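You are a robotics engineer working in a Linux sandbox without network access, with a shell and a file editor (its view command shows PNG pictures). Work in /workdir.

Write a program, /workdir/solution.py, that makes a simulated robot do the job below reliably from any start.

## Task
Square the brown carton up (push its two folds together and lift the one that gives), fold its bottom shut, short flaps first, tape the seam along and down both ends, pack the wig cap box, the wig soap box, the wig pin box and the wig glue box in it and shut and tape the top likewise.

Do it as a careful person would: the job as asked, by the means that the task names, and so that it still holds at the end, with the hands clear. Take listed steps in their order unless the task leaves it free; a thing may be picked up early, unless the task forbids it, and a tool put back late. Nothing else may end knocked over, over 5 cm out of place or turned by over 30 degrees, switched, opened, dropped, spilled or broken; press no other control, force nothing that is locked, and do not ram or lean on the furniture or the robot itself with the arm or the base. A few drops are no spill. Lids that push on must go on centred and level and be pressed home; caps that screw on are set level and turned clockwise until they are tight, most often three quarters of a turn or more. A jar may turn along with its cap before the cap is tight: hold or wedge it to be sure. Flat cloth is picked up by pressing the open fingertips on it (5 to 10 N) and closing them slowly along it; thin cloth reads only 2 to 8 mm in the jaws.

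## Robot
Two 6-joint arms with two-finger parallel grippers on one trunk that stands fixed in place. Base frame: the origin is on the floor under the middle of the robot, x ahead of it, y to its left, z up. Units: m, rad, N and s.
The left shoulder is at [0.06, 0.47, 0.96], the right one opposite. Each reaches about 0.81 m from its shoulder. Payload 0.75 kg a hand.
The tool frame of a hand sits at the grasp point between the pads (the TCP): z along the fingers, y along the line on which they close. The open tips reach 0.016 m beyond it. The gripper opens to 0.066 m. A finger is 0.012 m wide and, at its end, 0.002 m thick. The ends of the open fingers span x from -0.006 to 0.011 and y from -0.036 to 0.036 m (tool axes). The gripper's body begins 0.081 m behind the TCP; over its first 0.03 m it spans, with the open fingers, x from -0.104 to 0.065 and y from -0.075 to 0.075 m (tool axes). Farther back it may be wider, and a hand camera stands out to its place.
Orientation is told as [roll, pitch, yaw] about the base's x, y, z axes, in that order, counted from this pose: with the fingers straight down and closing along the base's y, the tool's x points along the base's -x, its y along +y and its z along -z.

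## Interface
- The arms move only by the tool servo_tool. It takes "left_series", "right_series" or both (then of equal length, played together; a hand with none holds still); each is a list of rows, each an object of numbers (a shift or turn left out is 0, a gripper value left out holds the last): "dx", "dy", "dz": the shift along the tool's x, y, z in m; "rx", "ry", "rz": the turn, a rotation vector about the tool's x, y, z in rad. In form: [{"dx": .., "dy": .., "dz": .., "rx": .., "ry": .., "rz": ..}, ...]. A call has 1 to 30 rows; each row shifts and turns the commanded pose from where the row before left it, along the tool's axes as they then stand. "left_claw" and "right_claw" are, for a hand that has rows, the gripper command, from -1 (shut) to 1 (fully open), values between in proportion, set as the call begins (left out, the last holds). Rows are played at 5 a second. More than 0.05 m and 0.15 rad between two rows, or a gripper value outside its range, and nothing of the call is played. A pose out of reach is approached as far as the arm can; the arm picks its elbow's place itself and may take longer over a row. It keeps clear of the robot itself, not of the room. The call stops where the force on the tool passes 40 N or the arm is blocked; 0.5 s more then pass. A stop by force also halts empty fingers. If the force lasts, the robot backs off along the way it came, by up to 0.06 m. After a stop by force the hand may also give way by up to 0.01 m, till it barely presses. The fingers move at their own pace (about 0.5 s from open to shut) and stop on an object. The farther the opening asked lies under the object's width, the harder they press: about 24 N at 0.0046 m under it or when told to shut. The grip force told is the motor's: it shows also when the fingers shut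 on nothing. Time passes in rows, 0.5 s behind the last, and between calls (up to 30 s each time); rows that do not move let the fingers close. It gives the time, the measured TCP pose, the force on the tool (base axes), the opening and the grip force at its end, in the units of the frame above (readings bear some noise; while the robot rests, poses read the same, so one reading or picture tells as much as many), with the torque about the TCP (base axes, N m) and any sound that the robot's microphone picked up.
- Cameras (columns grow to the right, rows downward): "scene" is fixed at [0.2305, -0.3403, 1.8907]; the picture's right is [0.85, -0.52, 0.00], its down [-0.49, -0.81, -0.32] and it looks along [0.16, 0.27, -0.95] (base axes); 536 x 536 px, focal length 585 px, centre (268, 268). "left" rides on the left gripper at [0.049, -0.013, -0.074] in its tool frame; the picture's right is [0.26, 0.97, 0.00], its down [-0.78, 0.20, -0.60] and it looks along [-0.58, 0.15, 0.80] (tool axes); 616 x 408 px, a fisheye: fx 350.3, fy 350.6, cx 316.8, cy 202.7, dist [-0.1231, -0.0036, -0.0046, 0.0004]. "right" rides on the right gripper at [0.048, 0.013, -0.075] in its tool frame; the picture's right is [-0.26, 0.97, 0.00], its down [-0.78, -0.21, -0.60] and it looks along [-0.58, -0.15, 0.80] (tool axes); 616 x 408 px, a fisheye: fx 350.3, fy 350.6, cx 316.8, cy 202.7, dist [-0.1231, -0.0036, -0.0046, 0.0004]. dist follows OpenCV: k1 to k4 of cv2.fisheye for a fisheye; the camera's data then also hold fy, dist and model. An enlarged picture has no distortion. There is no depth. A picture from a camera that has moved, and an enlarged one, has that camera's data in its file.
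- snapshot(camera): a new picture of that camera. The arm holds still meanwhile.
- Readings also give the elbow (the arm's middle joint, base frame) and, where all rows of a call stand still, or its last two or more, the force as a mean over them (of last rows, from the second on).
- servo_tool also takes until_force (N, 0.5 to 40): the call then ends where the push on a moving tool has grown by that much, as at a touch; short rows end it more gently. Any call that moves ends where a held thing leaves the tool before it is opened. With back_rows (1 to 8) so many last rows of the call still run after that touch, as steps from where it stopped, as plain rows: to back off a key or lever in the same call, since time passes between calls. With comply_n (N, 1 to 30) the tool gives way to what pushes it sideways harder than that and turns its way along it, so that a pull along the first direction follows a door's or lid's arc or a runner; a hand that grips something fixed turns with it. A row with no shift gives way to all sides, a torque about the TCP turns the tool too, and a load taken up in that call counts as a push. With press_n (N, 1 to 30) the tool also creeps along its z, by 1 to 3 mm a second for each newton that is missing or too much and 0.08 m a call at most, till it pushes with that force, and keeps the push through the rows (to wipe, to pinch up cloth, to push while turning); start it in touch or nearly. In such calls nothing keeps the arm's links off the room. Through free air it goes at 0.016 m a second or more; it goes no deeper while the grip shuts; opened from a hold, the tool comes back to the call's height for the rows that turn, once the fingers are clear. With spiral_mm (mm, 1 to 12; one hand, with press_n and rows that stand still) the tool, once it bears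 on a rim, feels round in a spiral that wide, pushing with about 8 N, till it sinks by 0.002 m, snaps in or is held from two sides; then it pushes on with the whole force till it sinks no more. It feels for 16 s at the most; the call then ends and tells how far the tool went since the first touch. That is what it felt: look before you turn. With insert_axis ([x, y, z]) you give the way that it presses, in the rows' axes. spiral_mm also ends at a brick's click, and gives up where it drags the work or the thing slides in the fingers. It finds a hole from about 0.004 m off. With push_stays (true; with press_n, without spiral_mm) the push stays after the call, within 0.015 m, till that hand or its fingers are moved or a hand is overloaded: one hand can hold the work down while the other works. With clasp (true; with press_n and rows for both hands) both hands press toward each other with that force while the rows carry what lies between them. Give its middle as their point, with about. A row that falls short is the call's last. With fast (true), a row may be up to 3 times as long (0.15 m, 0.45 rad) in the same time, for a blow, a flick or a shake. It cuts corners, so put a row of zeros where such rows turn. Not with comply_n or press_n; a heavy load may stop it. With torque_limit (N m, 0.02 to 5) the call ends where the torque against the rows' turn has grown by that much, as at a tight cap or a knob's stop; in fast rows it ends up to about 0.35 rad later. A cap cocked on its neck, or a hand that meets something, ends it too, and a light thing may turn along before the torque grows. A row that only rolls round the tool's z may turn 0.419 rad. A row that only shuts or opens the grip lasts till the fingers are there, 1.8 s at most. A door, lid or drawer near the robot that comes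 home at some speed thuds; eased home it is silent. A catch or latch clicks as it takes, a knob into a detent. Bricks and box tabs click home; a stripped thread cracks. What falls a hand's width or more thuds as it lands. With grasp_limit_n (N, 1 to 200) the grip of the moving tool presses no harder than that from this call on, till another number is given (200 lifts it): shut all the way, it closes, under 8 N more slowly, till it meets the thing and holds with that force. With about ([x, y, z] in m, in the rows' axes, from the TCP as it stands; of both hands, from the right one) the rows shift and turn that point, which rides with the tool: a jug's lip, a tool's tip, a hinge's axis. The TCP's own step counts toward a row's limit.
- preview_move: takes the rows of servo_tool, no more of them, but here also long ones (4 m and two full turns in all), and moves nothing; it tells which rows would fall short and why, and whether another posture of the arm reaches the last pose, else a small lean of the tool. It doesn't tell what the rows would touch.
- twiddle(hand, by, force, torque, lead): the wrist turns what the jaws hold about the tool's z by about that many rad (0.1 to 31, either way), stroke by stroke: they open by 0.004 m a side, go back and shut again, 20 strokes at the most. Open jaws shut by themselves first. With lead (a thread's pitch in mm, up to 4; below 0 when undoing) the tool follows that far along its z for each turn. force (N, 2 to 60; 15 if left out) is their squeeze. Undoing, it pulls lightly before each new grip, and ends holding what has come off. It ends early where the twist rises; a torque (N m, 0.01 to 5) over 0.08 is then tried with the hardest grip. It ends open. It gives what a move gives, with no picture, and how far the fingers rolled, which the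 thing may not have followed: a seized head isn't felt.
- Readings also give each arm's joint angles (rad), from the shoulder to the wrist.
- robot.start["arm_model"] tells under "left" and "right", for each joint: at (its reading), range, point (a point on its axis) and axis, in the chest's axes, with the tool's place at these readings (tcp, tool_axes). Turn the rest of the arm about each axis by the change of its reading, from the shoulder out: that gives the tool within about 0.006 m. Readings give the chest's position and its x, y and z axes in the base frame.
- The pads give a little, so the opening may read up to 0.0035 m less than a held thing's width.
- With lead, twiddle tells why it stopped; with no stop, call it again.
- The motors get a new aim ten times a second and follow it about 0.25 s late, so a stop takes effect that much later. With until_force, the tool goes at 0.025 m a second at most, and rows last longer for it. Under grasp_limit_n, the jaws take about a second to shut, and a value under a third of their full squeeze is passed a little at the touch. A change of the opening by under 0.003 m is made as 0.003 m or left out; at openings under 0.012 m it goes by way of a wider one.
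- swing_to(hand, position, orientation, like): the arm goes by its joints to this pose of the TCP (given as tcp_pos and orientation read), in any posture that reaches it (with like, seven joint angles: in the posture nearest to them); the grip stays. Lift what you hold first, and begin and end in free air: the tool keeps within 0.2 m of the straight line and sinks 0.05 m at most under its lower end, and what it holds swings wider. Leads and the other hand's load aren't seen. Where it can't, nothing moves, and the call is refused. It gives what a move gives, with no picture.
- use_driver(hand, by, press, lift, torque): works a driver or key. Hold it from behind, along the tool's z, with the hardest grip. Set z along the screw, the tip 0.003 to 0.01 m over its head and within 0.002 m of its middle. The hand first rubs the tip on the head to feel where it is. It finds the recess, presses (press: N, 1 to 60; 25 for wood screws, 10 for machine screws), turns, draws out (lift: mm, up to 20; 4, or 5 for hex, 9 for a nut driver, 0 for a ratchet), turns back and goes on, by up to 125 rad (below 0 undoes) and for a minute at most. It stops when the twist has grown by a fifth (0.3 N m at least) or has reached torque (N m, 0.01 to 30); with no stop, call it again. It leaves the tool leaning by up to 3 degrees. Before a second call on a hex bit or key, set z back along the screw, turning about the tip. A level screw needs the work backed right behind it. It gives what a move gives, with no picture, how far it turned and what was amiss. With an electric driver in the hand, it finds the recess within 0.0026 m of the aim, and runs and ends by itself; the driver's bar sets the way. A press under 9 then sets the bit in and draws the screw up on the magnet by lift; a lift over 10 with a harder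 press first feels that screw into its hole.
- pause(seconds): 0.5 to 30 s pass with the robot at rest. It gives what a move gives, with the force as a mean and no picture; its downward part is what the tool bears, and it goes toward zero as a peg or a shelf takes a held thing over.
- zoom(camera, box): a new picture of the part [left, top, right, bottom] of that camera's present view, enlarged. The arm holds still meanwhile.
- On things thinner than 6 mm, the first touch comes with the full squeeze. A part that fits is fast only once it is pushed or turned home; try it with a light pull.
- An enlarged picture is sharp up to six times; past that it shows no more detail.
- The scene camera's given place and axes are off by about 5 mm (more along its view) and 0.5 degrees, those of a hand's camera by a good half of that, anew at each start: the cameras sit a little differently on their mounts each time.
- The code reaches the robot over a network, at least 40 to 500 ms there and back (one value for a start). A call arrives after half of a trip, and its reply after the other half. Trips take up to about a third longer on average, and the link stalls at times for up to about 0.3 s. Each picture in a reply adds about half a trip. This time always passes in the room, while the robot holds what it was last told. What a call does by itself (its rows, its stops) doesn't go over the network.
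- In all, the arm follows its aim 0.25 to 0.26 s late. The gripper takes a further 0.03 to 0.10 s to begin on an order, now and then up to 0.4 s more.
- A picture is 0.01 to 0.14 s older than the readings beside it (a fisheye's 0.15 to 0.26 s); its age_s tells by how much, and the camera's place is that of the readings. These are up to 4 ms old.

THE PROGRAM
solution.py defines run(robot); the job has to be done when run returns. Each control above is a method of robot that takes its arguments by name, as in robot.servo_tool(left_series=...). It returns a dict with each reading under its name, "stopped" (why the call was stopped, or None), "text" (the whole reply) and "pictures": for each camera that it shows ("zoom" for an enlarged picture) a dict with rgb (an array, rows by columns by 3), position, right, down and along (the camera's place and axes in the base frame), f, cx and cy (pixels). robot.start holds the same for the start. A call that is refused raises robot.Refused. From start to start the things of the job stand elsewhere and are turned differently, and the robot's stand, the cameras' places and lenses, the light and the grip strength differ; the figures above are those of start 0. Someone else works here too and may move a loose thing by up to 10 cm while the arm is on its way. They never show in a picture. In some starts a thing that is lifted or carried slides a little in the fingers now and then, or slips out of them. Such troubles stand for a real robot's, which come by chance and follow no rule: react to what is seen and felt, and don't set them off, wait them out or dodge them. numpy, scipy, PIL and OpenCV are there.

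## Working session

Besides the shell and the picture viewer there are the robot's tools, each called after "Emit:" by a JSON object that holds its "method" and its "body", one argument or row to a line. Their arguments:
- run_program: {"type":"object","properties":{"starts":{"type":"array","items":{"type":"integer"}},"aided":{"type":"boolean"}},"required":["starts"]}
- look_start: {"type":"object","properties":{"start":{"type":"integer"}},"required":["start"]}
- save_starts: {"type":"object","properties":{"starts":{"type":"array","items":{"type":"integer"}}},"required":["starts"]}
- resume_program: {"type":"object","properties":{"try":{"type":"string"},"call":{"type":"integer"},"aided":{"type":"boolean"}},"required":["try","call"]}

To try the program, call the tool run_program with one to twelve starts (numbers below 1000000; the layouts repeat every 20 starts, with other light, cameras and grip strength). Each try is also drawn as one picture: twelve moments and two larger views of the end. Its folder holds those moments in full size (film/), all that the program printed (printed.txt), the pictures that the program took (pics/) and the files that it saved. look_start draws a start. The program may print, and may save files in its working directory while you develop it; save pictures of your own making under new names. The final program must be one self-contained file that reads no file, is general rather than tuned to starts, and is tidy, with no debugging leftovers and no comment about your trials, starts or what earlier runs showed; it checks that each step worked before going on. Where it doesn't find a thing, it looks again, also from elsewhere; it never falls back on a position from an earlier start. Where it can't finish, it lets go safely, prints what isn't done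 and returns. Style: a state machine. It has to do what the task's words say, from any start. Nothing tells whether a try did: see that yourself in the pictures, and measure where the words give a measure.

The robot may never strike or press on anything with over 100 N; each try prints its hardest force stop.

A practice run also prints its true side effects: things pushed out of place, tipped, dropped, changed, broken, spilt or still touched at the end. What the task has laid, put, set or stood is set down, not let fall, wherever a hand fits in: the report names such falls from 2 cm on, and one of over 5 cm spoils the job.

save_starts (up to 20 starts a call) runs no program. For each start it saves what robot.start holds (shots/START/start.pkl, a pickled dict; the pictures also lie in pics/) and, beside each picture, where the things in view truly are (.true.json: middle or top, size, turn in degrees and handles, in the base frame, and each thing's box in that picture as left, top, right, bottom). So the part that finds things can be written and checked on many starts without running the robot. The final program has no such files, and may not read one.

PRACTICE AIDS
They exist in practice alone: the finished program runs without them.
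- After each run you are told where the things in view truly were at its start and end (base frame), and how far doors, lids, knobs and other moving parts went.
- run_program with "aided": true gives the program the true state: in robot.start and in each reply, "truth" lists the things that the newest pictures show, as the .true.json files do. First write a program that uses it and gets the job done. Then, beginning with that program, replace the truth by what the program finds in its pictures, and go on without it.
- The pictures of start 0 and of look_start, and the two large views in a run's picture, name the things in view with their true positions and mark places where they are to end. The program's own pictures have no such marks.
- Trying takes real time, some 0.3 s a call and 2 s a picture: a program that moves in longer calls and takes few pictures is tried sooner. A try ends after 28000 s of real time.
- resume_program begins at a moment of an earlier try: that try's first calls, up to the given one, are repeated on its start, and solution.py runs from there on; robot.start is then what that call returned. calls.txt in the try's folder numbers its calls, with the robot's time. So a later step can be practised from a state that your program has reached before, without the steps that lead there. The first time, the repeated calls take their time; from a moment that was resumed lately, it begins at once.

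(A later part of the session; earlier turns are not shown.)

Emit:
{"method": "run_program", "body": {
  "starts": [200,201,202,203,204,205,206,207,208,209,210,211]
}}

```text
start 200: the program ran to its end; ended at 1074 s after 575 calls; force stops 0; side effects: none; picture: runs/115_start200/film.png
truly, at the start (base frame, m): wig cap box middle [0.391, -0.276, 0.761], turned -79.0 degrees; brown carton inside top [0.455, 0.165, 0.818], turned -90.0 degrees; wig soap box middle [0.475, -0.256, 0.76], turned -78.0 degrees; wig pin box middle [0.555, -0.238, 0.758], turned -76.0 degrees; wig glue box middle [0.625, -0.222, 0.759], turned -75.0 degrees; brown carton front bottom flap middle [0.411, 0.165, 0.742], turned to 0.0 degrees (shut 90.0, open 0.0); brown carton left bottom flap middle [0.415, 0.2, 0.748], turned to 0.0 degrees (shut 90.0, open 0.0); brown carton back bottom flap middle [0.411, 0.015, 0.751], turned to 0.0 degrees (shut 90.0, open 0.0); brown carton left wall middle [0.5, 0.2, 0.748], turned to 2.0 degrees (shut 90.0, open 0.0); brown carton right bottom flap middle [0.415, -0.02, 0.744], turned to -0.0 degrees (shut 90.0, open 0.0); brown carton back wall middle [0.5, 0.015, 0.751], turned to 178.0 degrees (shut 90.0, open 0.0); brown carton right wall middle [0.5, -0.02, 0.744], turned to 2.0 degrees (shut 90.0, open 0.0); brown carton left top flap middle [0.585, 0.2, 0.748], turned to 0.0 degrees (shut 90.0, open 0.0); brown carton front top flap middle [0.589, 0.165, 0.742], turned to 0.0 degrees (shut 90.0, open 0.0); brown carton back top flap middle [0.589, 0.015, 0.751], turned to 0.0 degrees (shut 90.0, open 0.0); brown carton right top flap middle [0.585, -0.02, 0.744], turned to -0.0 degrees (shut 90.0, open 0.0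)
truly, at the end (base frame, m): brown carton middle [0.345, 0.168, 0.792], turned 31.0 degrees; red tape gun middle [0.498, 0.413, 0.773], turned 5.0 degrees; brown carton left top flap middle [0.324, 0.068, 0.839], turned to 90.1 degrees (shut 90.0, open 0.0); packing tray middle [0.506, 0.411, 0.745], turned -87.0 degrees; brown carton right top flap middle [0.451, 0.141, 0.839], turned to 90.0 degrees (shut 90.0, open 0.0); brown carton left wall middle [0.292, 0.047, 0.792], turned to 87.5 degrees (shut 90.0, open 0.0); brown carton right wall middle [0.483, 0.162, 0.792], turned to 87.5 degrees (shut 90.0, open 0.0); brown carton back top flap middle [0.41, 0.073, 0.843], turned to 90.3 degrees (shut 90.0, open 0.0); brown carton front top flap middle [0.365, 0.136, 0.843], turned to 90.3 degrees (shut 90.0, open 0.0); brown carton back wall middle [0.43, 0.04, 0.792], turned to 92.5 degrees (shut 90.0, open 0.0); order tray middle [0.508, -0.249, 0.745], turned -77.0 degrees; carton leaflet middle [0.837, 0.104, 0.873], turned -80.0 degrees
truly, parts that move: brown carton front bottom flap turns from 90 (shut) to 0 (open) degrees: 0 at the start, -4.7 to 90.4 on the way, 90 at the end; brown carton left bottom flap turns from 90 (shut) to 0 (open) degrees: 0 at the start, 0 to 147.6 on the way, 89.7 at the end; brown carton back bottom flap turns from 90 (shut) to 0 (open) degrees: 0 at the start, -12.4 to 90.4 on the way, 90 at the end; brown carton left wall turns from 90 (shut) to 0 (open) degrees: 2 at the start, 2 to 135 on the way, 87.5 at the end; brown carton right bottom flap turns from 90 (shut) to 0 (open) degrees: -0 at the start, -0.1 to 150 on the way, 89.7 at the end; brown carton back wall turns from 90 (shut) to 0 (open) degrees: 178 at the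 start, 45 to 178 on the way, 92.5 at the end; brown carton right wall turns from 90 (shut) to 0 (open) degrees: 2 at the start, 2 to 135 on the way, 87.5 at the end; brown carton left top flap turns from 90 (shut) to 0 (open) degrees: 0 at the start, 0 to 146.4 on the way, 90.1 at the end

start 201: the program ran to its end; ended at 1343 s after 771 calls; force stops 0; side effects: none; picture: runs/115_start201/film.png
truly, at the start (base frame, m): wig cap box middle [0.233, -0.265, 0.761], turned -90.0 degrees; brown carton inside top [0.305, 0.165, 0.818], turned -90.0 degrees; wig soap box middle [0.319, -0.262, 0.76], turned -89.0 degrees; wig pin box middle [0.401, -0.259, 0.758], turned -87.0 degrees; wig glue box middle [0.473, -0.256, 0.759], turned -86.0 degrees; order tray middle [0.353, -0.261, 0.745], turned -88.0 degrees; brown carton back wall middle [0.35, 0.015, 0.751], turned to 178.0 degrees (shut 90.0, open 0.0); brown carton left wall middle [0.35, 0.2, 0.748], turned to 2.0 degrees (shut 90.0, open 0.0); brown carton back bottom flap middle [0.261, 0.015, 0.751], turned to 0.0 degrees (shut 90.0, open 0.0); brown carton front bottom flap middle [0.261, 0.165, 0.742], turned to 0.0 degrees (shut 90.0, open 0.0); brown carton left bottom flap middle [0.265, 0.2, 0.748], turned to 0.0 degrees (shut 90.0, open 0.0); brown carton back top flap middle [0.439, 0.015, 0.751], turned to 0.0 degrees (shut 90.0, open 0.0); brown carton right wall middle [0.35, -0.02, 0.744], turned to 2.0 degrees (shut 90.0, open 0.0); brown carton front top flap middle [0.439, 0.165, 0.742], turned to 0.0 degrees (shut 90.0, open 0.0); brown carton left top flap middle [0.435, 0.2, 0.748], turned to 0.0 degrees (shut 90.0, open 0.0); brown carton right top flap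 middle [0.435, -0.02, 0.744], turned to -0.0 degrees (shut 90.0, open 0.0)
truly, at the end (base frame, m): brown carton middle [0.346, 0.174, 0.792], turned 30.0 degrees; brown carton left top flap middle [0.322, 0.074, 0.839], turned to 90.0 degrees (shut 90.0, open 0.0); red tape gun middle [0.363, 0.445, 0.773], turned 0.0 degrees; brown carton right top flap middle [0.452, 0.144, 0.839], turned to 90.0 degrees (shut 90.0, open 0.0); brown carton right wall middle [0.484, 0.164, 0.792], turned to 87.4 degrees (shut 90.0, open 0.0); brown carton left wall middle [0.29, 0.053, 0.792], turned to 87.4 degrees (shut 90.0, open 0.0); brown carton front top flap middle [0.365, 0.141, 0.843], turned to 90.3 degrees (shut 90.0, open 0.0); brown carton back top flap middle [0.409, 0.077, 0.843], turned to 90.3 degrees (shut 90.0, open 0.0); packing tray middle [0.361, 0.441, 0.745], turned -89.0 degrees; brown carton back wall middle [0.428, 0.044, 0.792], turned to 92.6 degrees (shut 90.0, open 0.0); order tray middle [0.353, -0.261, 0.745], turned -88.0 degrees; carton leaflet middle [0.659, 0.11, 0.873], turned -80.0 degrees
truly, parts that move: brown carton back wall turns from 90 (shut) to 0 (open) degrees: 178 at the start, 45 to 178 on the way, 92.6 at the end; brown carton left wall turns from 90 (shut) to 0 (open) degrees: 2 at the start, 2 to 135 on the way, 87.4 at the end; brown carton back bottom flap turns from 90 (shut) to 0 (open) degrees: 0 at the start, -5.6 to 90.4 on the way, 90 at the end; brown carton front bottom flap turns from 90 (shut) to 0 (open) degrees: 0 at the start, -2.3 to 90.4 on the way, 90 at the end; brown carton left bottom flap turns from 90 (shut) to 0 (open) degrees: 0 at the start, 0 to 153.4 on the way, 89.7 at the end; brown carton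 back top flap turns from 90 (shut) to 0 (open) degrees: 0 at the start, -74.7 to 90.3 on the way, 90.3 at the end; brown carton right wall turns from 90 (shut) to 0 (open) degrees: 2 at the start, 2 to 135 on the way, 87.4 at the end; brown carton front top flap turns from 90 (shut) to 0 (open) degrees: 0 at the start, -65 to 90.4 on the way, 90.3 at the end

start 202: the program ran to its end; ended at 1238 s after 592 calls; force stops 0; side effects: none; picture: runs/115_start202/film.png
truly, at the start (base frame, m): brown carton middle [0.5, 0.065, 0.742], turned -90.0 degrees; wig cap box middle [0.386, -0.372, 0.761], turned -78.0 degrees; brown carton inside top [0.455, 0.065, 0.818], turned -90.0 degrees; wig soap box middle [0.47, -0.351, 0.76], turned -76.0 degrees; wig pin box middle [0.549, -0.331, 0.758], turned -75.0 degrees; wig glue box middle [0.619, -0.313, 0.759], turned -73.0 degrees; brown carton left bottom flap middle [0.415, 0.1, 0.748], turned to 0.0 degrees (shut 90.0, open 0.0); brown carton front bottom flap middle [0.411, 0.065, 0.742], turned to 0.0 degrees (shut 90.0, open 0.0); brown carton back bottom flap middle [0.411, -0.085, 0.751], turned to 0.0 degrees (shut 90.0, open 0.0); brown carton left wall middle [0.5, 0.1, 0.748], turned to 2.0 degrees (shut 90.0, open 0.0); brown carton right bottom flap middle [0.415, -0.12, 0.744], turned to -0.0 degrees (shut 90.0, open 0.0); brown carton back wall middle [0.5, -0.085, 0.751], turned to 178.0 degrees (shut 90.0, open 0.0); order tray middle [0.503, -0.343, 0.745], turned -76.0 degrees; brown carton left top flap middle [0.585, 0.1, 0.748], turned to 0.0 degrees (shut 90.0, open 0.0); brown carton front top flap middle [0.589, 0.065, 0.742], turned to 0.0 degrees (shut 90.0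, open 0.0); brown carton back top flap middle [0.589, -0.085, 0.751], turned to 0.0 degrees (shut 90.0, open 0.0)
truly, at the end (base frame, m): brown carton middle [0.358, 0.144, 0.792], turned 29.0 degrees; red tape gun middle [0.508, 0.307, 0.773], turned 1.0 degrees; packing tray middle [0.51, 0.308, 0.745], turned -91.0 degrees; brown carton left top flap middle [0.333, 0.044, 0.839], turned to 90.0 degrees (shut 90.0, open 0.0); brown carton right top flap middle [0.463, 0.112, 0.839], turned to 90.0 degrees (shut 90.0, open 0.0); brown carton right wall middle [0.496, 0.132, 0.792], turned to 87.5 degrees (shut 90.0, open 0.0); brown carton left wall middle [0.3, 0.024, 0.792], turned to 87.5 degrees (shut 90.0, open 0.0); brown carton front top flap middle [0.377, 0.11, 0.843], turned to 90.3 degrees (shut 90.0, open 0.0); brown carton back top flap middle [0.419, 0.046, 0.843], turned to 90.3 degrees (shut 90.0, open 0.0); brown carton back wall middle [0.438, 0.012, 0.792], turned to 92.5 degrees (shut 90.0, open 0.0); order tray middle [0.503, -0.343, 0.745], turned -76.0 degrees
truly, parts that move: brown carton left bottom flap turns from 90 (shut) to 0 (open) degrees: 0 at the start, 0 to 148.9 on the way, 89.7 at the end; brown carton front bottom flap turns from 90 (shut) to 0 (open) degrees: 0 at the start, -5.6 to 90.3 on the way, 90 at the end; brown carton back bottom flap turns from 90 (shut) to 0 (open) degrees: 0 at the start, -12.7 to 90.3 on the way, 90 at the end; brown carton left wall turns from 90 (shut) to 0 (open) degrees: 2 at the start, 2 to 135 on the way, 87.5 at the end; brown carton right bottom flap turns from 90 (shut) to 0 (open) degrees: -0 at the start, -0.1 to 150 on the way, 89.8 at the end; brown carton back wall turns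 from 90 (shut) to 0 (open) degrees: 178 at the start, 45 to 178 on the way, 92.5 at the end; brown carton left top flap turns from 90 (shut) to 0 (open) degrees: 0 at the start, 0 to 146.2 on the way, 90 at the end; brown carton front top flap turns from 90 (shut) to 0 (open) degrees: 0 at the start, -71.6 to 90.3 on the way, 90.3 at the end

start 203: the program ran to its end; ended at 1428 s after 702 calls; force stops 0; side effects: none; picture: runs/115_start203/film.png
truly, at the start (base frame, m): brown carton middle [0.5, 0.265, 0.742], turned -90.0 degrees; wig cap box middle [0.386, -0.088, 0.761], turned -92.0 degrees; brown carton inside top [0.456, 0.265, 0.818], turned -90.0 degrees; wig soap box middle [0.472, -0.087, 0.76], turned -90.0 degrees; wig pin box middle [0.554, -0.087, 0.758], turned -89.0 degrees; wig glue box middle [0.626, -0.086, 0.759], turned -87.0 degrees; order tray middle [0.506, -0.087, 0.745], turned -90.0 degrees; brown carton back bottom flap middle [0.411, 0.115, 0.751], turned to 0.0 degrees (shut 90.0, open 0.0); brown carton left bottom flap middle [0.415, 0.3, 0.748], turned to 0.0 degrees (shut 90.0, open 0.0); brown carton front bottom flap middle [0.411, 0.265, 0.742], turned to 0.0 degrees (shut 90.0, open 0.0); brown carton back wall middle [0.5, 0.115, 0.751], turned to 178.0 degrees (shut 90.0, open 0.0); brown carton left wall middle [0.5, 0.3, 0.748], turned to 2.0 degrees (shut 90.0, open 0.0); red tape gun middle [0.502, 0.509, 0.773], turned -2.0 degrees; brown carton back top flap middle [0.589, 0.115, 0.751], turned to 0.0 degrees (shut 90.0, open 0.0); brown carton left top flap middle [0.585, 0.3, 0.748], turned to 0.0 degrees (shut 90.0, open 0.0); packing tray middle [0.506, 0.508, 0.745], turned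 -92.0 degrees
truly, at the end (base frame, m): brown carton middle [0.34, 0.194, 0.792], turned 31.0 degrees; brown carton left top flap middle [0.318, 0.094, 0.839], turned to 90.1 degrees (shut 90.0, open 0.0); brown carton right top flap middle [0.446, 0.166, 0.839], turned to 90.0 degrees (shut 90.0, open 0.0); brown carton left wall middle [0.286, 0.073, 0.792], turned to 87.6 degrees (shut 90.0, open 0.0); brown carton right wall middle [0.478, 0.187, 0.792], turned to 87.6 degrees (shut 90.0, open 0.0); brown carton front top flap middle [0.359, 0.161, 0.843], turned to 90.3 degrees (shut 90.0, open 0.0); brown carton back top flap middle [0.404, 0.098, 0.843], turned to 90.3 degrees (shut 90.0, open 0.0); red tape gun middle [0.504, 0.51, 0.773], turned 0.0 degrees; packing tray middle [0.507, 0.508, 0.745], turned -92.0 degrees; brown carton back wall middle [0.423, 0.065, 0.792], turned to 92.4 degrees (shut 90.0, open 0.0); order tray middle [0.506, -0.088, 0.745], turned -89.0 degrees; carton leaflet middle [0.838, 0.232, 0.873], turned -98.0 degrees
truly, parts that move: brown carton back bottom flap turns from 90 (shut) to 0 (open) degrees: 0 at the start, -30.2 to 90.4 on the way, 90 at the end; brown carton left bottom flap turns from 90 (shut) to 0 (open) degrees: 0 at the start, 0 to 150.6 on the way, 89.7 at the end; brown carton front bottom flap turns from 90 (shut) to 0 (open) degrees: 0 at the start, 0 to 90.4 on the way, 90 at the end; brown carton back wall turns from 90 (shut) to 0 (open) degrees: 178 at the start, 45 to 178 on the way, 92.4 at the end; brown carton left wall turns from 90 (shut) to 0 (open) degrees: 2 at the start, 2 to 135 on the way, 87.6 at the end; brown carton back top flap turns from 90 (shut) to 0 (open) degrees: 0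 at the start, -71.7 to 90.3 on the way, 90.3 at the end; brown carton left top flap turns from 90 (shut) to 0 (open) degrees: 0 at the start, -1.1 to 146.4 on the way, 90.1 at the end; brown carton front top flap turns from 90 (shut) to 0 (open) degrees: 0 at the start, -73.4 to 90.4 on the way, 90.3 at the end

start 204: the program ran to its end; ended at 1179 s after 599 calls; force stops 0; side effects: none; picture: runs/115_start204/film.png
truly, at the start (base frame, m): brown carton middle [0.45, 0.215, 0.742], turned -90.0 degrees; wig cap box middle [0.344, -0.198, 0.761], turned -81.0 degrees; brown carton inside top [0.405, 0.215, 0.818], turned -90.0 degrees; wig soap box middle [0.429, -0.18, 0.76], turned -79.0 degrees; wig pin box middle [0.509, -0.164, 0.758], turned -78.0 degrees; wig glue box middle [0.58, -0.15, 0.759], turned -76.0 degrees; brown carton left bottom flap middle [0.365, 0.25, 0.748], turned to 0.0 degrees (shut 90.0, open 0.0); brown carton left wall middle [0.45, 0.25, 0.748], turned to 2.0 degrees (shut 90.0, open 0.0); brown carton front bottom flap middle [0.361, 0.215, 0.742], turned to 0.0 degrees (shut 90.0, open 0.0); brown carton left top flap middle [0.535, 0.25, 0.748], turned to 0.0 degrees (shut 90.0, open 0.0); brown carton front top flap middle [0.539, 0.215, 0.742], turned to 0.0 degrees (shut 90.0, open 0.0); brown carton back bottom flap middle [0.361, 0.065, 0.751], turned to 0.0 degrees (shut 90.0, open 0.0); brown carton back wall middle [0.45, 0.065, 0.751], turned to 178.0 degrees (shut 90.0, open 0.0); red tape gun middle [0.455, 0.478, 0.773], turned -8.0 degrees; packing tray middle [0.459, 0.477, 0.745], turned -98.0 degrees; brown carton back top flap middle [0.539, 0.065, 0.751], turned to 0.0 degrees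 (shut 90.0, open 0.0)
truly, at the end (base frame, m): brown carton middle [0.345, 0.177, 0.792], turned 31.0 degrees; brown carton left top flap middle [0.324, 0.075, 0.839], turned to 90.1 degrees (shut 90.0, open 0.0); brown carton left wall middle [0.292, 0.054, 0.792], turned to 87.9 degrees (shut 90.0, open 0.0); brown carton right top flap middle [0.451, 0.15, 0.839], turned to 90.0 degrees (shut 90.0, open 0.0); red tape gun middle [0.454, 0.476, 0.773], turned -6.0 degrees; brown carton right wall middle [0.483, 0.171, 0.792], turned to 87.9 degrees (shut 90.0, open 0.0); brown carton back top flap middle [0.41, 0.081, 0.843], turned to 90.3 degrees (shut 90.0, open 0.0); packing tray middle [0.46, 0.477, 0.745], turned -98.0 degrees; brown carton front top flap middle [0.365, 0.144, 0.843], turned to 90.3 degrees (shut 90.0, open 0.0); brown carton back wall middle [0.43, 0.048, 0.792], turned to 92.1 degrees (shut 90.0, open 0.0); order tray middle [0.462, -0.174, 0.745], turned -78.0 degrees; carton leaflet middle [0.788, 0.147, 0.873], turned -100.0 degrees
truly, parts that move: brown carton left bottom flap turns from 90 (shut) to 0 (open) degrees: 0 at the start, 0 to 152.2 on the way, 89.7 at the end; brown carton left wall turns from 90 (shut) to 0 (open) degrees: 2 at the start, 2 to 135 on the way, 87.9 at the end; brown carton front bottom flap turns from 90 (shut) to 0 (open) degrees: 0 at the start, 0 to 90.4 on the way, 90 at the end; brown carton left top flap turns from 90 (shut) to 0 (open) degrees: 0 at the start, 0 to 146.4 on the way, 90.1 at the end; brown carton front top flap turns from 90 (shut) to 0 (open) degrees: 0 at the start, -67.5 to 90.3 on the way, 90.3 at the end; brown carton back bottom flap turns from 90 (shut) to 0 (open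) degrees: 0 at the start, -28.5 to 90.4 on the way, 90 at the end; brown carton back wall turns from 90 (shut) to 0 (open) degrees: 178 at the start, 45 to 178 on the way, 92.1 at the end; brown carton back top flap turns from 90 (shut) to 0 (open) degrees: 0 at the start, -75.4 to 90.3 on the way, 90.3 at the end

start 205: the program ran to its end; ended at 1175 s after 625 calls; force stops 0; side effects: none; picture: runs/115_start205/film.png
truly, at the start (base frame, m): wig cap box middle [0.342, -0.246, 0.761], turned -95.0 degrees; brown carton inside top [0.405, 0.165, 0.818], turned -90.0 degrees; wig soap box middle [0.428, -0.249, 0.76], turned -93.0 degrees; wig pin box middle [0.51, -0.253, 0.758], turned -92.0 degrees; wig glue box middle [0.582, -0.256, 0.759], turned -90.0 degrees; brown carton back bottom flap middle [0.361, 0.015, 0.751], turned to 0.0 degrees (shut 90.0, open 0.0); brown carton front bottom flap middle [0.361, 0.165, 0.742], turned to 0.0 degrees (shut 90.0, open 0.0); brown carton left bottom flap middle [0.365, 0.2, 0.748], turned to 0.0 degrees (shut 90.0, open 0.0); brown carton right bottom flap middle [0.365, -0.02, 0.744], turned to -0.0 degrees (shut 90.0, open 0.0); brown carton back wall middle [0.45, 0.015, 0.751], turned to 178.0 degrees (shut 90.0, open 0.0); brown carton left wall middle [0.45, 0.2, 0.748], turned to 2.0 degrees (shut 90.0, open 0.0); brown carton right wall middle [0.45, -0.02, 0.744], turned to 2.0 degrees (shut 90.0, open 0.0); brown carton back top flap middle [0.539, 0.015, 0.751], turned to 0.0 degrees (shut 90.0, open 0.0); brown carton left top flap middle [0.535, 0.2, 0.748], turned to 0.0 degrees (shut 90.0, open 0.0); brown carton front top flap middle [0.539, 0.165, 0.742], turned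 to 0.0 degrees (shut 90.0, open 0.0); brown carton right top flap middle [0.535, -0.02, 0.744], turned to -0.0 degrees (shut 90.0, open 0.0)
truly, at the end (base frame, m): brown carton middle [0.342, 0.171, 0.792], turned 31.0 degrees; red tape gun middle [0.464, 0.411, 0.773], turned 0.0 degrees; brown carton left top flap middle [0.32, 0.07, 0.839], turned to 90.0 degrees (shut 90.0, open 0.0); packing tray middle [0.47, 0.413, 0.745], turned -91.0 degrees; brown carton right top flap middle [0.448, 0.143, 0.839], turned to 90.0 degrees (shut 90.0, open 0.0); brown carton left wall middle [0.288, 0.049, 0.792], turned to 87.7 degrees (shut 90.0, open 0.0); brown carton right wall middle [0.48, 0.164, 0.792], turned to 87.7 degrees (shut 90.0, open 0.0); brown carton front top flap middle [0.362, 0.138, 0.843], turned to 90.3 degrees (shut 90.0, open 0.0); brown carton back top flap middle [0.407, 0.075, 0.843], turned to 90.3 degrees (shut 90.0, open 0.0); brown carton back wall middle [0.426, 0.042, 0.792], turned to 92.3 degrees (shut 90.0, open 0.0); order tray middle [0.462, -0.251, 0.745], turned -93.0 degrees; carton leaflet middle [0.794, 0.115, 0.873], turned -91.0 degrees
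truly, parts that move: brown carton back bottom flap turns from 90 (shut) to 0 (open) degrees: 0 at the start, -6.1 to 90.4 on the way, 90 at the end; brown carton front bottom flap turns from 90 (shut) to 0 (open) degrees: 0 at the start, 0 to 90.4 on the way, 90 at the end; brown carton left bottom flap turns from 90 (shut) to 0 (open) degrees: 0 at the start, 0 to 150.8 on the way, 89.7 at the end; brown carton right bottom flap turns from 90 (shut) to 0 (open) degrees: -0 at the start, -0.1 to 149.9 on the way, 89.7 at the end; brown carton back wall turns from 90 (shut) to 0 (open) degrees: 178 at the start, 45 to 178 on the way, 92.3 at the end; brown carton left wall turns from 90 (shut) to 0 (open) degrees: 2 at the start, 2 to 135 on the way, 87.7 at the end; brown carton right wall turns from 90 (shut) to 0 (open) degrees: 2 at the start, 2 to 135 on the way, 87.7 at the end; brown carton back top flap turns from 90 (shut) to 0 (open) degrees: 0 at the start, -75.4 to 90.3 on the way, 90.3 at the end

start 206: the program ran to its end; ended at 1189 s after 621 calls; force stops 0; side effects: none; picture: runs/115_start206/film.png
truly, at the start (base frame, m): brown carton middle [0.35, 0.265, 0.742], turned -90.0 degrees; wig cap box middle [0.219, -0.114, 0.761], turned -91.0 degrees; brown carton inside top [0.306, 0.265, 0.818], turned -90.0 degrees; wig soap box middle [0.305, -0.112, 0.76], turned -89.0 degrees; wig pin box middle [0.387, -0.109, 0.758], turned -87.0 degrees; wig glue box middle [0.459, -0.107, 0.759], turned -86.0 degrees; order tray middle [0.339, -0.111, 0.745], turned -88.0 degrees; brown carton back wall middle [0.35, 0.115, 0.751], turned to 178.0 degrees (shut 90.0, open 0.0); brown carton back top flap middle [0.439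, 0.115, 0.751], turned to 0.0 degrees (shut 90.0, open 0.0); brown carton back bottom flap middle [0.261, 0.115, 0.751], turned to 0.0 degrees (shut 90.0, open 0.0); red tape gun middle [0.362, 0.507, 0.773], turned -2.0 degrees; brown carton left top flap middle [0.435, 0.3, 0.748], turned to 0.0 degrees (shut 90.0, open 0.0); brown carton left wall middle [0.35, 0.3, 0.748], turned to 2.0 degrees (shut 90.0, open 0.0); packing tray middle [0.367, 0.507, 0.745], turned -92.0 degrees; brown carton front top flap middle [0.439, 0.265, 0.742], turned to 0.0 degrees (shut 90.0, open 0.0); brown carton left bottom flap middle [0.265, 0.3, 0.748], turned to 0.0 degrees (shut 90.0, open 0.0)
truly, at the end (base frame, m): brown carton middle [0.345, 0.179, 0.792], turned 28.0 degrees; brown carton left top flap middle [0.319, 0.079, 0.839], turned to 90.0 degrees (shut 90.0, open 0.0); brown carton left wall middle [0.286, 0.059, 0.792], turned to 87.4 degrees (shut 90.0, open 0.0); brown carton right top flap middle [0.45, 0.146, 0.839], turned to 90.0 degrees (shut 90.0, open 0.0); carton leaflet middle [0.674, 0.241, 0.873], turned -93.0 degrees; brown carton right wall middle [0.483, 0.166, 0.792], turned to 87.4 degrees (shut 90.0, open 0.0); order tray middle [0.339, -0.112, 0.745], turned -89.0 degrees; brown carton back top flap middle [0.406, 0.08, 0.843], turned to 90.3 degrees (shut 90.0, open 0.0); brown carton front top flap middle [0.363, 0.145, 0.843], turned to 90.3 degrees (shut 90.0, open 0.0); red tape gun middle [0.37, 0.503, 0.773], turned -2.0 degrees; brown carton back wall middle [0.424, 0.046, 0.792], turned to 92.6 degrees (shut 90.0, open 0.0); packing tray middle [0.367, 0.507, 0.745], turned -92.0 degrees
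truly, parts that move: brown carton back wall turns from 90 (shut) to 0 (open) degrees: 178 at the start, 45 to 178 on the way, 92.6 at the end; brown carton back top flap turns from 90 (shut) to 0 (open) degrees: 0 at the start, -69.5 to 90.3 on the way, 90.3 at the end; brown carton back bottom flap turns from 90 (shut) to 0 (open) degrees: 0 at the start, -27.9 to 90.3 on the way, 90 at the end; brown carton left top flap turns from 90 (shut) to 0 (open) degrees: 0 at the start, 0 to 146.2 on the way, 90 at the end; brown carton left wall turns from 90 (shut) to 0 (open) degrees: 2 at the start, 2 to 135 on the way, 87.4 at the end; brown carton front top flap turns from 90 (shut) to 0 (open) degrees: 0 at the start, -73 to 90.4 on the way, 90.3 at the end; brown carton left bottom flap turns from 90 (shut) to 0 (open) degrees: 0 at the start, 0 to 146.2 on the way, 89.7 at the end; brown carton front bottom flap turns from 90 (shut) to 0 (open) degrees: 0 at the start, 0 to 90.3 on the way, 90 at the end

start 207: the program ran to its end; ended at 1140 s after 615 calls; force stops 0; side effects: none; picture: runs/115_start207/film.png
truly, at the start (base frame, m): brown carton middle [0.45, 0.165, 0.742], turned -90.0 degrees; wig cap box middle [0.325, -0.231, 0.761], turned -99.0 degrees; brown carton inside top [0.405, 0.165, 0.818], turned -90.0 degrees; wig soap box middle [0.411, -0.241, 0.76], turned -97.0 degrees; wig pin box middle [0.492, -0.25, 0.758], turned -95.0 degrees; wig glue box middle [0.564, -0.258, 0.759], turned -94.0 degrees; brown carton left bottom flap middle [0.365, 0.2, 0.748], turned to 0.0 degrees (shut 90.0, open 0.0); brown carton front bottom flap middle [0.361, 0.165, 0.742], turned to 0.0 degrees (shut 90.0, open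 0.0); brown carton back bottom flap middle [0.361, 0.015, 0.751], turned to 0.0 degrees (shut 90.0, open 0.0); brown carton left wall middle [0.45, 0.2, 0.748], turned to 2.0 degrees (shut 90.0, open 0.0); brown carton right bottom flap middle [0.365, -0.02, 0.744], turned to -0.0 degrees (shut 90.0, open 0.0); brown carton back wall middle [0.45, 0.015, 0.751], turned to 178.0 degrees (shut 90.0, open 0.0); order tray middle [0.445, -0.244, 0.745], turned -96.0 degrees; brown carton left top flap middle [0.535, 0.2, 0.748], turned to 0.0 degrees (shut 90.0, open 0.0); brown carton front top flap middle [0.539, 0.165, 0.742], turned to 0.0 degrees (shut 90.0, open 0.0); brown carton back top flap middle [0.539, 0.015, 0.751], turned to 0.0 degrees (shut 90.0, open 0.0)
truly, at the end (base frame, m): brown carton middle [0.346, 0.177, 0.792], turned 29.0 degrees; red tape gun middle [0.464, 0.394, 0.773], turned 1.0 degrees; packing tray middle [0.47, 0.395, 0.745], turned -90.0 degrees; brown carton left top flap middle [0.32, 0.077, 0.839], turned to 90.2 degrees (shut 90.0, open 0.0); brown carton right top flap middle [0.451, 0.145, 0.839], turned to 90.1 degrees (shut 90.0, open 0.0); brown carton left wall middle [0.288, 0.057, 0.792], turned to 87.4 degrees (shut 90.0, open 0.0); brown carton right wall middle [0.484, 0.165, 0.792], turned to 87.4 degrees (shut 90.0, open 0.0); brown carton front top flap middle [0.364, 0.143, 0.843], turned to 90.3 degrees (shut 90.0, open 0.0); brown carton back top flap middle [0.407, 0.079, 0.843], turned to 90.3 degrees (shut 90.0, open 0.0); brown carton back wall middle [0.426, 0.045, 0.792], turned to 92.6 degrees (shut 90.0, open 0.0); order tray middle [0.445, -0.244, 0.745], turned -96.0 degrees; carton leaflet middle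 [0.795, 0.112, 0.873], turned -80.0 degrees
truly, parts that move: brown carton left bottom flap turns from 90 (shut) to 0 (open) degrees: 0 at the start, 0 to 152.7 on the way, 89.7 at the end; brown carton front bottom flap turns from 90 (shut) to 0 (open) degrees: 0 at the start, -5.9 to 90.4 on the way, 90 at the end; brown carton back bottom flap turns from 90 (shut) to 0 (open) degrees: 0 at the start, -12.8 to 90.4 on the way, 90 at the end; brown carton left wall turns from 90 (shut) to 0 (open) degrees: 2 at the start, 2 to 134.2 on the way, 87.4 at the end; brown carton right bottom flap turns from 90 (shut) to 0 (open) degrees: -0 at the start, -0.1 to 152.1 on the way, 89.7 at the end; brown carton back wall turns from 90 (shut) to 0 (open) degrees: 178 at the start, 45.8 to 178 on the way, 92.6 at the end; brown carton left top flap turns from 90 (shut) to 0 (open) degrees: 0 at the start, 0 to 146.4 on the way, 90.2 at the end; brown carton front top flap turns from 90 (shut) to 0 (open) degrees: 0 at the start, -72.8 to 90.3 on the way, 90.3 at the end

start 208: the program ran to its end; ended at 1247 s after 615 calls; force stops 0; side effects: none; picture: runs/115_start208/film.png
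truly, at the start (base frame, m): brown carton middle [0.45, 0.215, 0.742], turned -90.0 degrees; wig cap box middle [0.336, -0.218, 0.761], turned -80.0 degrees; brown carton inside top [0.405, 0.215, 0.818], turned -90.0 degrees; wig soap box middle [0.42, -0.2, 0.76], turned -78.0 degrees; wig pin box middle [0.5, -0.182, 0.758], turned -77.0 degrees; wig glue box middle [0.571, -0.167, 0.759], turned -75.0 degrees; order tray middle [0.453, -0.193, 0.745], turned -78.0 degrees; brown carton right bottom flap middle [0.365, 0.03, 0.744], turned to -0.0 degrees (shut 90.0, open 0.0); brown carton back bottom flap middle [0.361, 0.065, 0.751], turned to 0.0 degrees (shut 90.0, open 0.0); brown carton back wall middle [0.45, 0.065, 0.751], turned to 178.0 degrees (shut 90.0, open 0.0); brown carton front bottom flap middle [0.361, 0.215, 0.742], turned to 0.0 degrees (shut 90.0, open 0.0); brown carton back top flap middle [0.539, 0.065, 0.751], turned to 0.0 degrees (shut 90.0, open 0.0); brown carton left bottom flap middle [0.365, 0.25, 0.748], turned to 0.0 degrees (shut 90.0, open 0.0); brown carton left wall middle [0.45, 0.25, 0.748], turned to 2.0 degrees (shut 90.0, open 0.0); brown carton front top flap middle [0.539, 0.215, 0.742], turned to 0.0 degrees (shut 90.0, open 0.0)
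truly, at the end (base frame, m): brown carton middle [0.337, 0.172, 0.792], turned 31.0 degrees; brown carton left top flap middle [0.316, 0.071, 0.839], turned to 90.1 degrees (shut 90.0, open 0.0); brown carton right top flap middle [0.443, 0.145, 0.839], turned to 90.0 degrees (shut 90.0, open 0.0); brown carton left wall middle [0.284, 0.049, 0.792], turned to 87.6 degrees (shut 90.0, open 0.0); red tape gun middle [0.461, 0.472, 0.773], turned -9.0 degrees; brown carton right wall middle [0.475, 0.166, 0.792], turned to 87.6 degrees (shut 90.0, open 0.0); brown carton front top flap middle [0.357, 0.139, 0.843], turned to 90.3 degrees (shut 90.0, open 0.0); brown carton back top flap middle [0.402, 0.076, 0.843], turned to 90.3 degrees (shut 90.0, open 0.0); packing tray middle [0.463, 0.476, 0.745], turned -98.0 degrees; brown carton back wall middle [0.422, 0.044, 0.792], turned to 92.4 degrees (shut 90.0, open 0.0); order tray middle [0.453, -0.193, 0.745], turned -78.0 degrees; carton leaflet middle [0.792, 0.179, 0.873], turned -82.0 degrees
truly, parts that move: brown carton right bottom flap turns from 90 (shut) to 0 (open) degrees: -0 at the start, -0.1 to 149.7 on the way, 89.7 at the end; brown carton back bottom flap turns from 90 (shut) to 0 (open) degrees: 0 at the start, -12.7 to 90.4 on the way, 90 at the end; brown carton back wall turns from 90 (shut) to 0 (open) degrees: 178 at the start, 45 to 178 on the way, 92.4 at the end; brown carton front bottom flap turns from 90 (shut) to 0 (open) degrees: 0 at the start, -0.4 to 90.5 on the way, 90 at the end; brown carton back top flap turns from 90 (shut) to 0 (open) degrees: 0 at the start, -71.3 to 90.3 on the way, 90.3 at the end; brown carton left bottom flap turns from 90 (shut) to 0 (open) degrees: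 0 at the start, 0 to 153.5 on the way, 89.7 at the end; brown carton left wall turns from 90 (shut) to 0 (open) degrees: 2 at the start, 2 to 135 on the way, 87.6 at the end; brown carton front top flap turns from 90 (shut) to 0 (open) degrees: 0 at the start, -72.9 to 90.3 on the way, 90.3 at the end

start 209: the program ran to its end; ended at 1080 s after 638 calls; force stops 0; side effects: none; picture: runs/115_start209/film.png
truly, at the start (base frame, m): brown carton middle [0.4, 0.165, 0.742], turned -90.0 degrees; wig cap box middle [0.278, -0.202, 0.761], turned -97.0 degrees; brown carton inside top [0.355, 0.165, 0.818], turned -90.0 degrees; wig soap box middle [0.364, -0.209, 0.76], turned -95.0 degrees; wig pin box middle [0.445, -0.216, 0.758], turned -94.0 degrees; wig glue box middle [0.517, -0.222, 0.759], turned -92.0 degrees; brown carton front bottom flap middle [0.311, 0.165, 0.742], turned to 0.0 degrees (shut 90.0, open 0.0); brown carton left bottom flap middle [0.315, 0.2, 0.748], turned to 0.0 degrees (shut 90.0, open 0.0); brown carton back bottom flap middle [0.311, 0.015, 0.751], turned to 0.0 degrees (shut 90.0, open 0.0); brown carton left wall middle [0.4, 0.2, 0.748], turned to 2.0 degrees (shut 90.0, open 0.0); brown carton back wall middle [0.4, 0.015, 0.751], turned to 178.0 degrees (shut 90.0, open 0.0); order tray middle [0.398, -0.212, 0.745], turned -95.0 degrees; brown carton left top flap middle [0.485, 0.2, 0.748], turned to 0.0 degrees (shut 90.0, open 0.0); brown carton back top flap middle [0.489, 0.015, 0.751], turned to 0.0 degrees (shut 90.0, open 0.0); brown carton front top flap middle [0.489, 0.165, 0.742], turned to 0.0 degrees (shut 90.0, open 0.0); red tape gun middle [0.401, 0.418, 0.773], turned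 -4.0 degrees
truly, at the end (base frame, m): brown carton middle [0.343, 0.174, 0.792], turned 29.0 degrees; red tape gun middle [0.405, 0.423, 0.773], turned -1.0 degrees; brown carton left top flap middle [0.318, 0.074, 0.839], turned to 90.1 degrees (shut 90.0, open 0.0); packing tray middle [0.406, 0.418, 0.745], turned -94.0 degrees; brown carton right top flap middle [0.449, 0.143, 0.839], turned to 90.0 degrees (shut 90.0, open 0.0); brown carton left wall middle [0.285, 0.054, 0.792], turned to 87.4 degrees (shut 90.0, open 0.0); brown carton right wall middle [0.481, 0.162, 0.792], turned to 87.4 degrees (shut 90.0, open 0.0); brown carton back top flap middle [0.405, 0.076, 0.843], turned to 90.3 degrees (shut 90.0, open 0.0); brown carton front top flap middle [0.362, 0.141, 0.843], turned to 90.3 degrees (shut 90.0, open 0.0); brown carton back wall middle [0.423, 0.043, 0.792], turned to 92.6 degrees (shut 90.0, open 0.0); order tray middle [0.396, -0.212, 0.745], turned -95.0 degrees; carton leaflet middle [0.742, 0.099, 0.873], turned -86.0 degrees
truly, parts that move: brown carton front bottom flap turns from 90 (shut) to 0 (open) degrees: 0 at the start, 0 to 90.4 on the way, 90 at the end; brown carton left bottom flap turns from 90 (shut) to 0 (open) degrees: 0 at the start, 0 to 151.5 on the way, 89.7 at the end; brown carton back bottom flap turns from 90 (shut) to 0 (open) degrees: 0 at the start, -27.7 to 90.4 on the way, 90 at the end; brown carton left wall turns from 90 (shut) to 0 (open) degrees: 2 at the start, 2 to 135 on the way, 87.4 at the end; brown carton back wall turns from 90 (shut) to 0 (open) degrees: 178 at the start, 45 to 178 on the way, 92.6 at the end; brown carton left top flap turns from 90 (shut) to 0 (open) degrees: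 0 at the start, 0 to 146.3 on the way, 90.1 at the end; brown carton back top flap turns from 90 (shut) to 0 (open) degrees: 0 at the start, -75.5 to 90.3 on the way, 90.3 at the end; brown carton front top flap turns from 90 (shut) to 0 (open) degrees: 0 at the start, -68.1 to 90.4 on the way, 90.3 at the end

start 210: the program ran to its end; ended at 1051 s after 586 calls; force stops 0; side effects: none; picture: runs/115_start210/film.png
truly, at the start (base frame, m): brown carton middle [0.346, 0.193, 0.742], turned -92.0 degrees; wig cap box middle [0.242, -0.18, 0.761], turned -96.0 degrees; brown carton inside top [0.301, 0.195, 0.818], turned -92.0 degrees; wig soap box middle [0.328, -0.186, 0.76], turned -95.0 degrees; wig pin box middle [0.41, -0.192, 0.758], turned -93.0 degrees; wig glue box middle [0.482, -0.197, 0.759], turned -92.0 degrees; brown carton left top flap middle [0.432, 0.225, 0.748], turned to 0.0 degrees (shut 90.0, open 0.0); brown carton front top flap middle [0.435, 0.19, 0.742], turned to 0.0 degrees (shut 90.0, open 0.0); order tray middle [0.362, -0.189, 0.745], turned -94.0 degrees; brown carton back wall middle [0.34, 0.043, 0.751], turned to 178.0 degrees (shut 90.0, open 0.0); brown carton left wall middle [0.347, 0.228, 0.748], turned to 2.0 degrees (shut 90.0, open 0.0); red tape gun middle [0.357, 0.491, 0.773], turned -11.0 degrees; brown carton back top flap middle [0.429, 0.04, 0.751], turned to 0.0 degrees (shut 90.0, open 0.0); brown carton back bottom flap middle [0.252, 0.047, 0.751], turned to 0.0 degrees (shut 90.0, open 0.0); carton leaflet middle [0.678, 0.158, 0.873], turned -96.0 degrees; packing tray middle [0.362, 0.49, 0.745], turned -101.0 degrees
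truly, at the end (base frame, m): brown carton middle [0.346, 0.162, 0.792], turned 33.0 degrees; brown carton right top flap middle [0.453, 0.137, 0.839], turned to 90.0 degrees (shut 90.0, open 0.0); brown carton left top flap middle [0.327, 0.06, 0.839], turned to 90.0 degrees (shut 90.0, open 0.0); brown carton right wall middle [0.484, 0.159, 0.792], turned to 87.5 degrees (shut 90.0, open 0.0); brown carton left wall middle [0.296, 0.038, 0.792], turned to 87.5 degrees (shut 90.0, open 0.0); brown carton front top flap middle [0.366, 0.129, 0.843], turned to 90.3 degrees (shut 90.0, open 0.0); brown carton back top flap middle [0.414, 0.068, 0.843], turned to 90.3 degrees (shut 90.0, open 0.0); order tray middle [0.362, -0.189, 0.745], turned -94.0 degrees; red tape gun middle [0.36, 0.485, 0.773], turned -9.0 degrees; carton leaflet middle [0.678, 0.158, 0.873], turned -96.0 degrees; brown carton back wall middle [0.434, 0.036, 0.792], turned to 92.5 degrees (shut 90.0, open 0.0); packing tray middle [0.362, 0.49, 0.745], turned -101.0 degrees
truly, parts that move: brown carton left top flap turns from 90 (shut) to 0 (open) degrees: 0 at the start, -0.1 to 146.4 on the way, 90 at the end; brown carton front top flap turns from 90 (shut) to 0 (open) degrees: 0 at the start, -74.4 to 90.3 on the way, 90.3 at the end; brown carton back wall turns from 90 (shut) to 0 (open) degrees: 178 at the start, 45 to 178 on the way, 92.5 at the end; brown carton left wall turns from 90 (shut) to 0 (open) degrees: 2 at the start, 2 to 135 on the way, 87.5 at the end; brown carton back top flap turns from 90 (shut) to 0 (open) degrees: 0 at the start, -73.9 to 90.3 on the way, 90.3 at the end; brown carton back bottom flap turns from 90 (shut) to 0 (open) degrees: 0 at the start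, -27.2 to 90.4 on the way, 90 at the end; brown carton left bottom flap turns from 90 (shut) to 0 (open) degrees: 0 at the start, 0 to 151.8 on the way, 89.7 at the end; brown carton front bottom flap turns from 90 (shut) to 0 (open) degrees: 0 at the start, -0.7 to 90.4 on the way, 90 at the end

start 211: the program ran to its end; ended at 1284 s after 599 calls; force stops 0; side effects: none; picture: runs/115_start211/film.png
truly, at the start (base frame, m): wig cap box middle [0.383, -0.179, 0.761], turned -101.0 degrees; brown carton inside top [0.455, 0.215, 0.818], turned -90.0 degrees; wig soap box middle [0.468, -0.192, 0.76], turned -99.0 degrees; wig pin box middle [0.549, -0.204, 0.758], turned -98.0 degrees; wig glue box middle [0.62, -0.215, 0.759], turned -96.0 degrees; brown carton left wall middle [0.5, 0.25, 0.748], turned to 2.0 degrees (shut 90.0, open 0.0); brown carton left bottom flap middle [0.415, 0.25, 0.748], turned to 0.0 degrees (shut 90.0, open 0.0); brown carton front bottom flap middle [0.411, 0.215, 0.742], turned to 0.0 degrees (shut 90.0, open 0.0); brown carton left top flap middle [0.585, 0.25, 0.748], turned to 0.0 degrees (shut 90.0, open 0.0); red tape gun middle [0.511, 0.477, 0.773], turned 7.0 degrees; packing tray middle [0.516, 0.477, 0.745], turned -83.0 degrees; brown carton front top flap middle [0.589, 0.215, 0.742], turned to 0.0 degrees (shut 90.0, open 0.0); brown carton right bottom flap middle [0.415, 0.03, 0.744], turned to -0.0 degrees (shut 90.0, open 0.0); brown carton back bottom flap middle [0.411, 0.065, 0.751], turned to 0.0 degrees (shut 90.0, open 0.0); order tray middle [0.501, -0.197, 0.745], turned -99.0 degrees; brown carton right wall middle [0.5, 0.03, 0.744], turned to 2.0 degrees (shut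 90.0, open 0.0)
truly, at the end (base frame, m): brown carton middle [0.351, 0.172, 0.792], turned 29.0 degrees; brown carton left top flap middle [0.325, 0.071, 0.839], turned to 90.0 degrees (shut 90.0, open 0.0); brown carton right top flap middle [0.456, 0.14, 0.839], turned to 90.0 degrees (shut 90.0, open 0.0); brown carton left wall middle [0.292, 0.052, 0.792], turned to 88.0 degrees (shut 90.0, open 0.0); brown carton right wall middle [0.489, 0.159, 0.792], turned to 88.0 degrees (shut 90.0, open 0.0); red tape gun middle [0.519, 0.482, 0.773], turned 10.0 degrees; brown carton front top flap middle [0.37, 0.138, 0.843], turned to 90.3 degrees (shut 90.0, open 0.0); packing tray middle [0.516, 0.477, 0.745], turned -83.0 degrees; brown carton back top flap middle [0.411, 0.073, 0.843], turned to 90.3 degrees (shut 90.0, open 0.0); brown carton back wall middle [0.429, 0.039, 0.792], turned to 92.0 degrees (shut 90.0, open 0.0); order tray middle [0.501, -0.197, 0.745], turned -99.0 degrees; carton leaflet middle [0.835, 0.134, 0.873], turned -83.0 degrees
truly, parts that move: brown carton left wall turns from 90 (shut) to 0 (open) degrees: 2 at the start, 2 to 135 on the way, 88 at the end; brown carton left bottom flap turns from 90 (shut) to 0 (open) degrees: 0 at the start, 0 to 143.9 on the way, 89.7 at the end; brown carton front bottom flap turns from 90 (shut) to 0 (open) degrees: 0 at the start, -0.1 to 90.3 on the way, 90 at the end; brown carton left top flap turns from 90 (shut) to 0 (open) degrees: 0 at the start, -0.1 to 146.2 on the way, 90 at the end; brown carton front top flap turns from 90 (shut) to 0 (open) degrees: 0 at the start, -64 to 90.3 on the way, 90.3 at the end; brown carton right bottom flap turns from 90 (shut) to 0 (open) degrees: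 -0 at the start, -0.1 to 151 on the way, 89.7 at the end; brown carton back bottom flap turns from 90 (shut) to 0 (open) degrees: 0 at the start, -12 to 90.3 on the way, 90 at the end; brown carton right wall turns from 90 (shut) to 0 (open) degrees: 2 at the start, 2 to 135 on the way, 88 at the end
```

```bash
cd /workdir; wc -c runs/115_*/printed.txt | tail -13; cmp solution.py keep/final_115.py && echo same; ls runs/115_start200 runs/115_start200/film; head -c 1500 runs/115_start201/calls.txt; echo; for d in runs/115_*; do echo "$d: $(grep -c -i -E 'stopped|left the tool|thud' $d/calls.txt)"; grep -i -E 'stopped|left the tool|thud' $d/calls.txt | cut -c1-200 | head -8; done
```

```text
0 runs/115_start200/printed.txt
0 runs/115_start201/printed.txt
0 runs/115_start202/printed.txt
0 runs/115_start203/printed.txt
0 runs/115_start204/printed.txt
0 runs/115_start205/printed.txt
0 runs/115_start206/printed.txt
0 runs/115_start207/printed.txt
0 runs/115_start208/printed.txt
0 runs/115_start209/printed.txt
0 runs/115_start210/printed.txt
0 runs/115_start211/printed.txt
0 total
same
runs/115_start200:
calls.txt
film
film.png
pics
printed.txt
solution.py

runs/115_start200/film:
00_0s.png
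01_22s.png
02_54s.png
03_98s.png
04_135s.png
05_217s.png
06_350s.png
07_436s.png
08_542s.png
09_678s.png
10_933s.png
11_1074s.png
1 1.1 s pause
2 1.2 s snapshot
3 1.5 s snapshot
4 3.8 s swing_to
5 4.9 s pause
6 5.0 s snapshot
7 6.5 s swing_to
8 7.6 s pause
9 7.8 s snapshot
10 10.3 s swing_to
11 11.4 s pause
12 11.6 s snapshot
13 14.1 s swing_to
14 15.2 s pause
15 15.3 s snapshot
16 16.9 s swing_to
17 18.0 s pause
18 18.1 s snapshot
19 19.6 s swing_to
20 20.7 s pause
21 20.8 s snapshot
22 22.6 s swing_to
23 23.8 s pause
24 23.9 s snapshot
25 25.5 s swing_to
26 26.7 s pause
27 26.8 s snapshot
28 28.8 s swing_to
29 29.9 s pause
30 30.1 s snapshot
31 31.6 s swing_to
32 32.7 s pause
33 32.9 s snapshot
34 35.3 s swing_to
35 36.5 s pause
36 36.6 s snapshot
37 39.1 s swing_to
38 40.3 s pause
39 40.5 s snapshot
40 42.0 s swing_to
41 43.2 s pause
42 43.4 s snapshot
43 44.8 s swing_to
44 45.9 s pause
45 46.1 s snapshot
46 47.9 s swing_to
47 49.1 s pause
48 49.2 s snapshot
49 50.8 s swing_to
50 51.9 s pause
51 52.1 s snapshot
52 70.4 s swing_to
53 71.2 s servo_tool
54 72.7 s swing_to
55 73.5 s servo_tool
56 74.7 s pause
57 74.8 s snapshot
58 75.0 s snapshot
59 84.0 s swing_to
60 85.1 s servo_tool
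61 86.3 s servo_tool
62 87.8 s servo_tool
63 90.9 s servo_tool
64 92.4 s servo_tool
65 93.5 s servo_tool
66 95.6 s swing_to
67 97.0 s servo_tool
68 98.1 s swing_to
69 99.0 s servo_tool
70 100.1 s pause
71 100.2 s snapshot
72 100.5 s snapshot
73 105.2 s swing_to
74 106.8 s servo_tool
75 108.4 s swing_to
76 109.8 s servo_tool
77 111.4 s servo_tool
78 112.9 s servo_tool
79 113.8 s servo_tool
80 114.8 s servo_tool
81 117.1 s s
runs/115_start200: 0
runs/115_start201: 0
runs/115_start202: 0
runs/115_start203: 0
runs/115_start204: 0
runs/115_start205: 0
runs/115_start206: 0
runs/115_start207: 0
runs/115_start208: 0
runs/115_start209: 0
runs/115_start210: 0
runs/115_start211: 0
```

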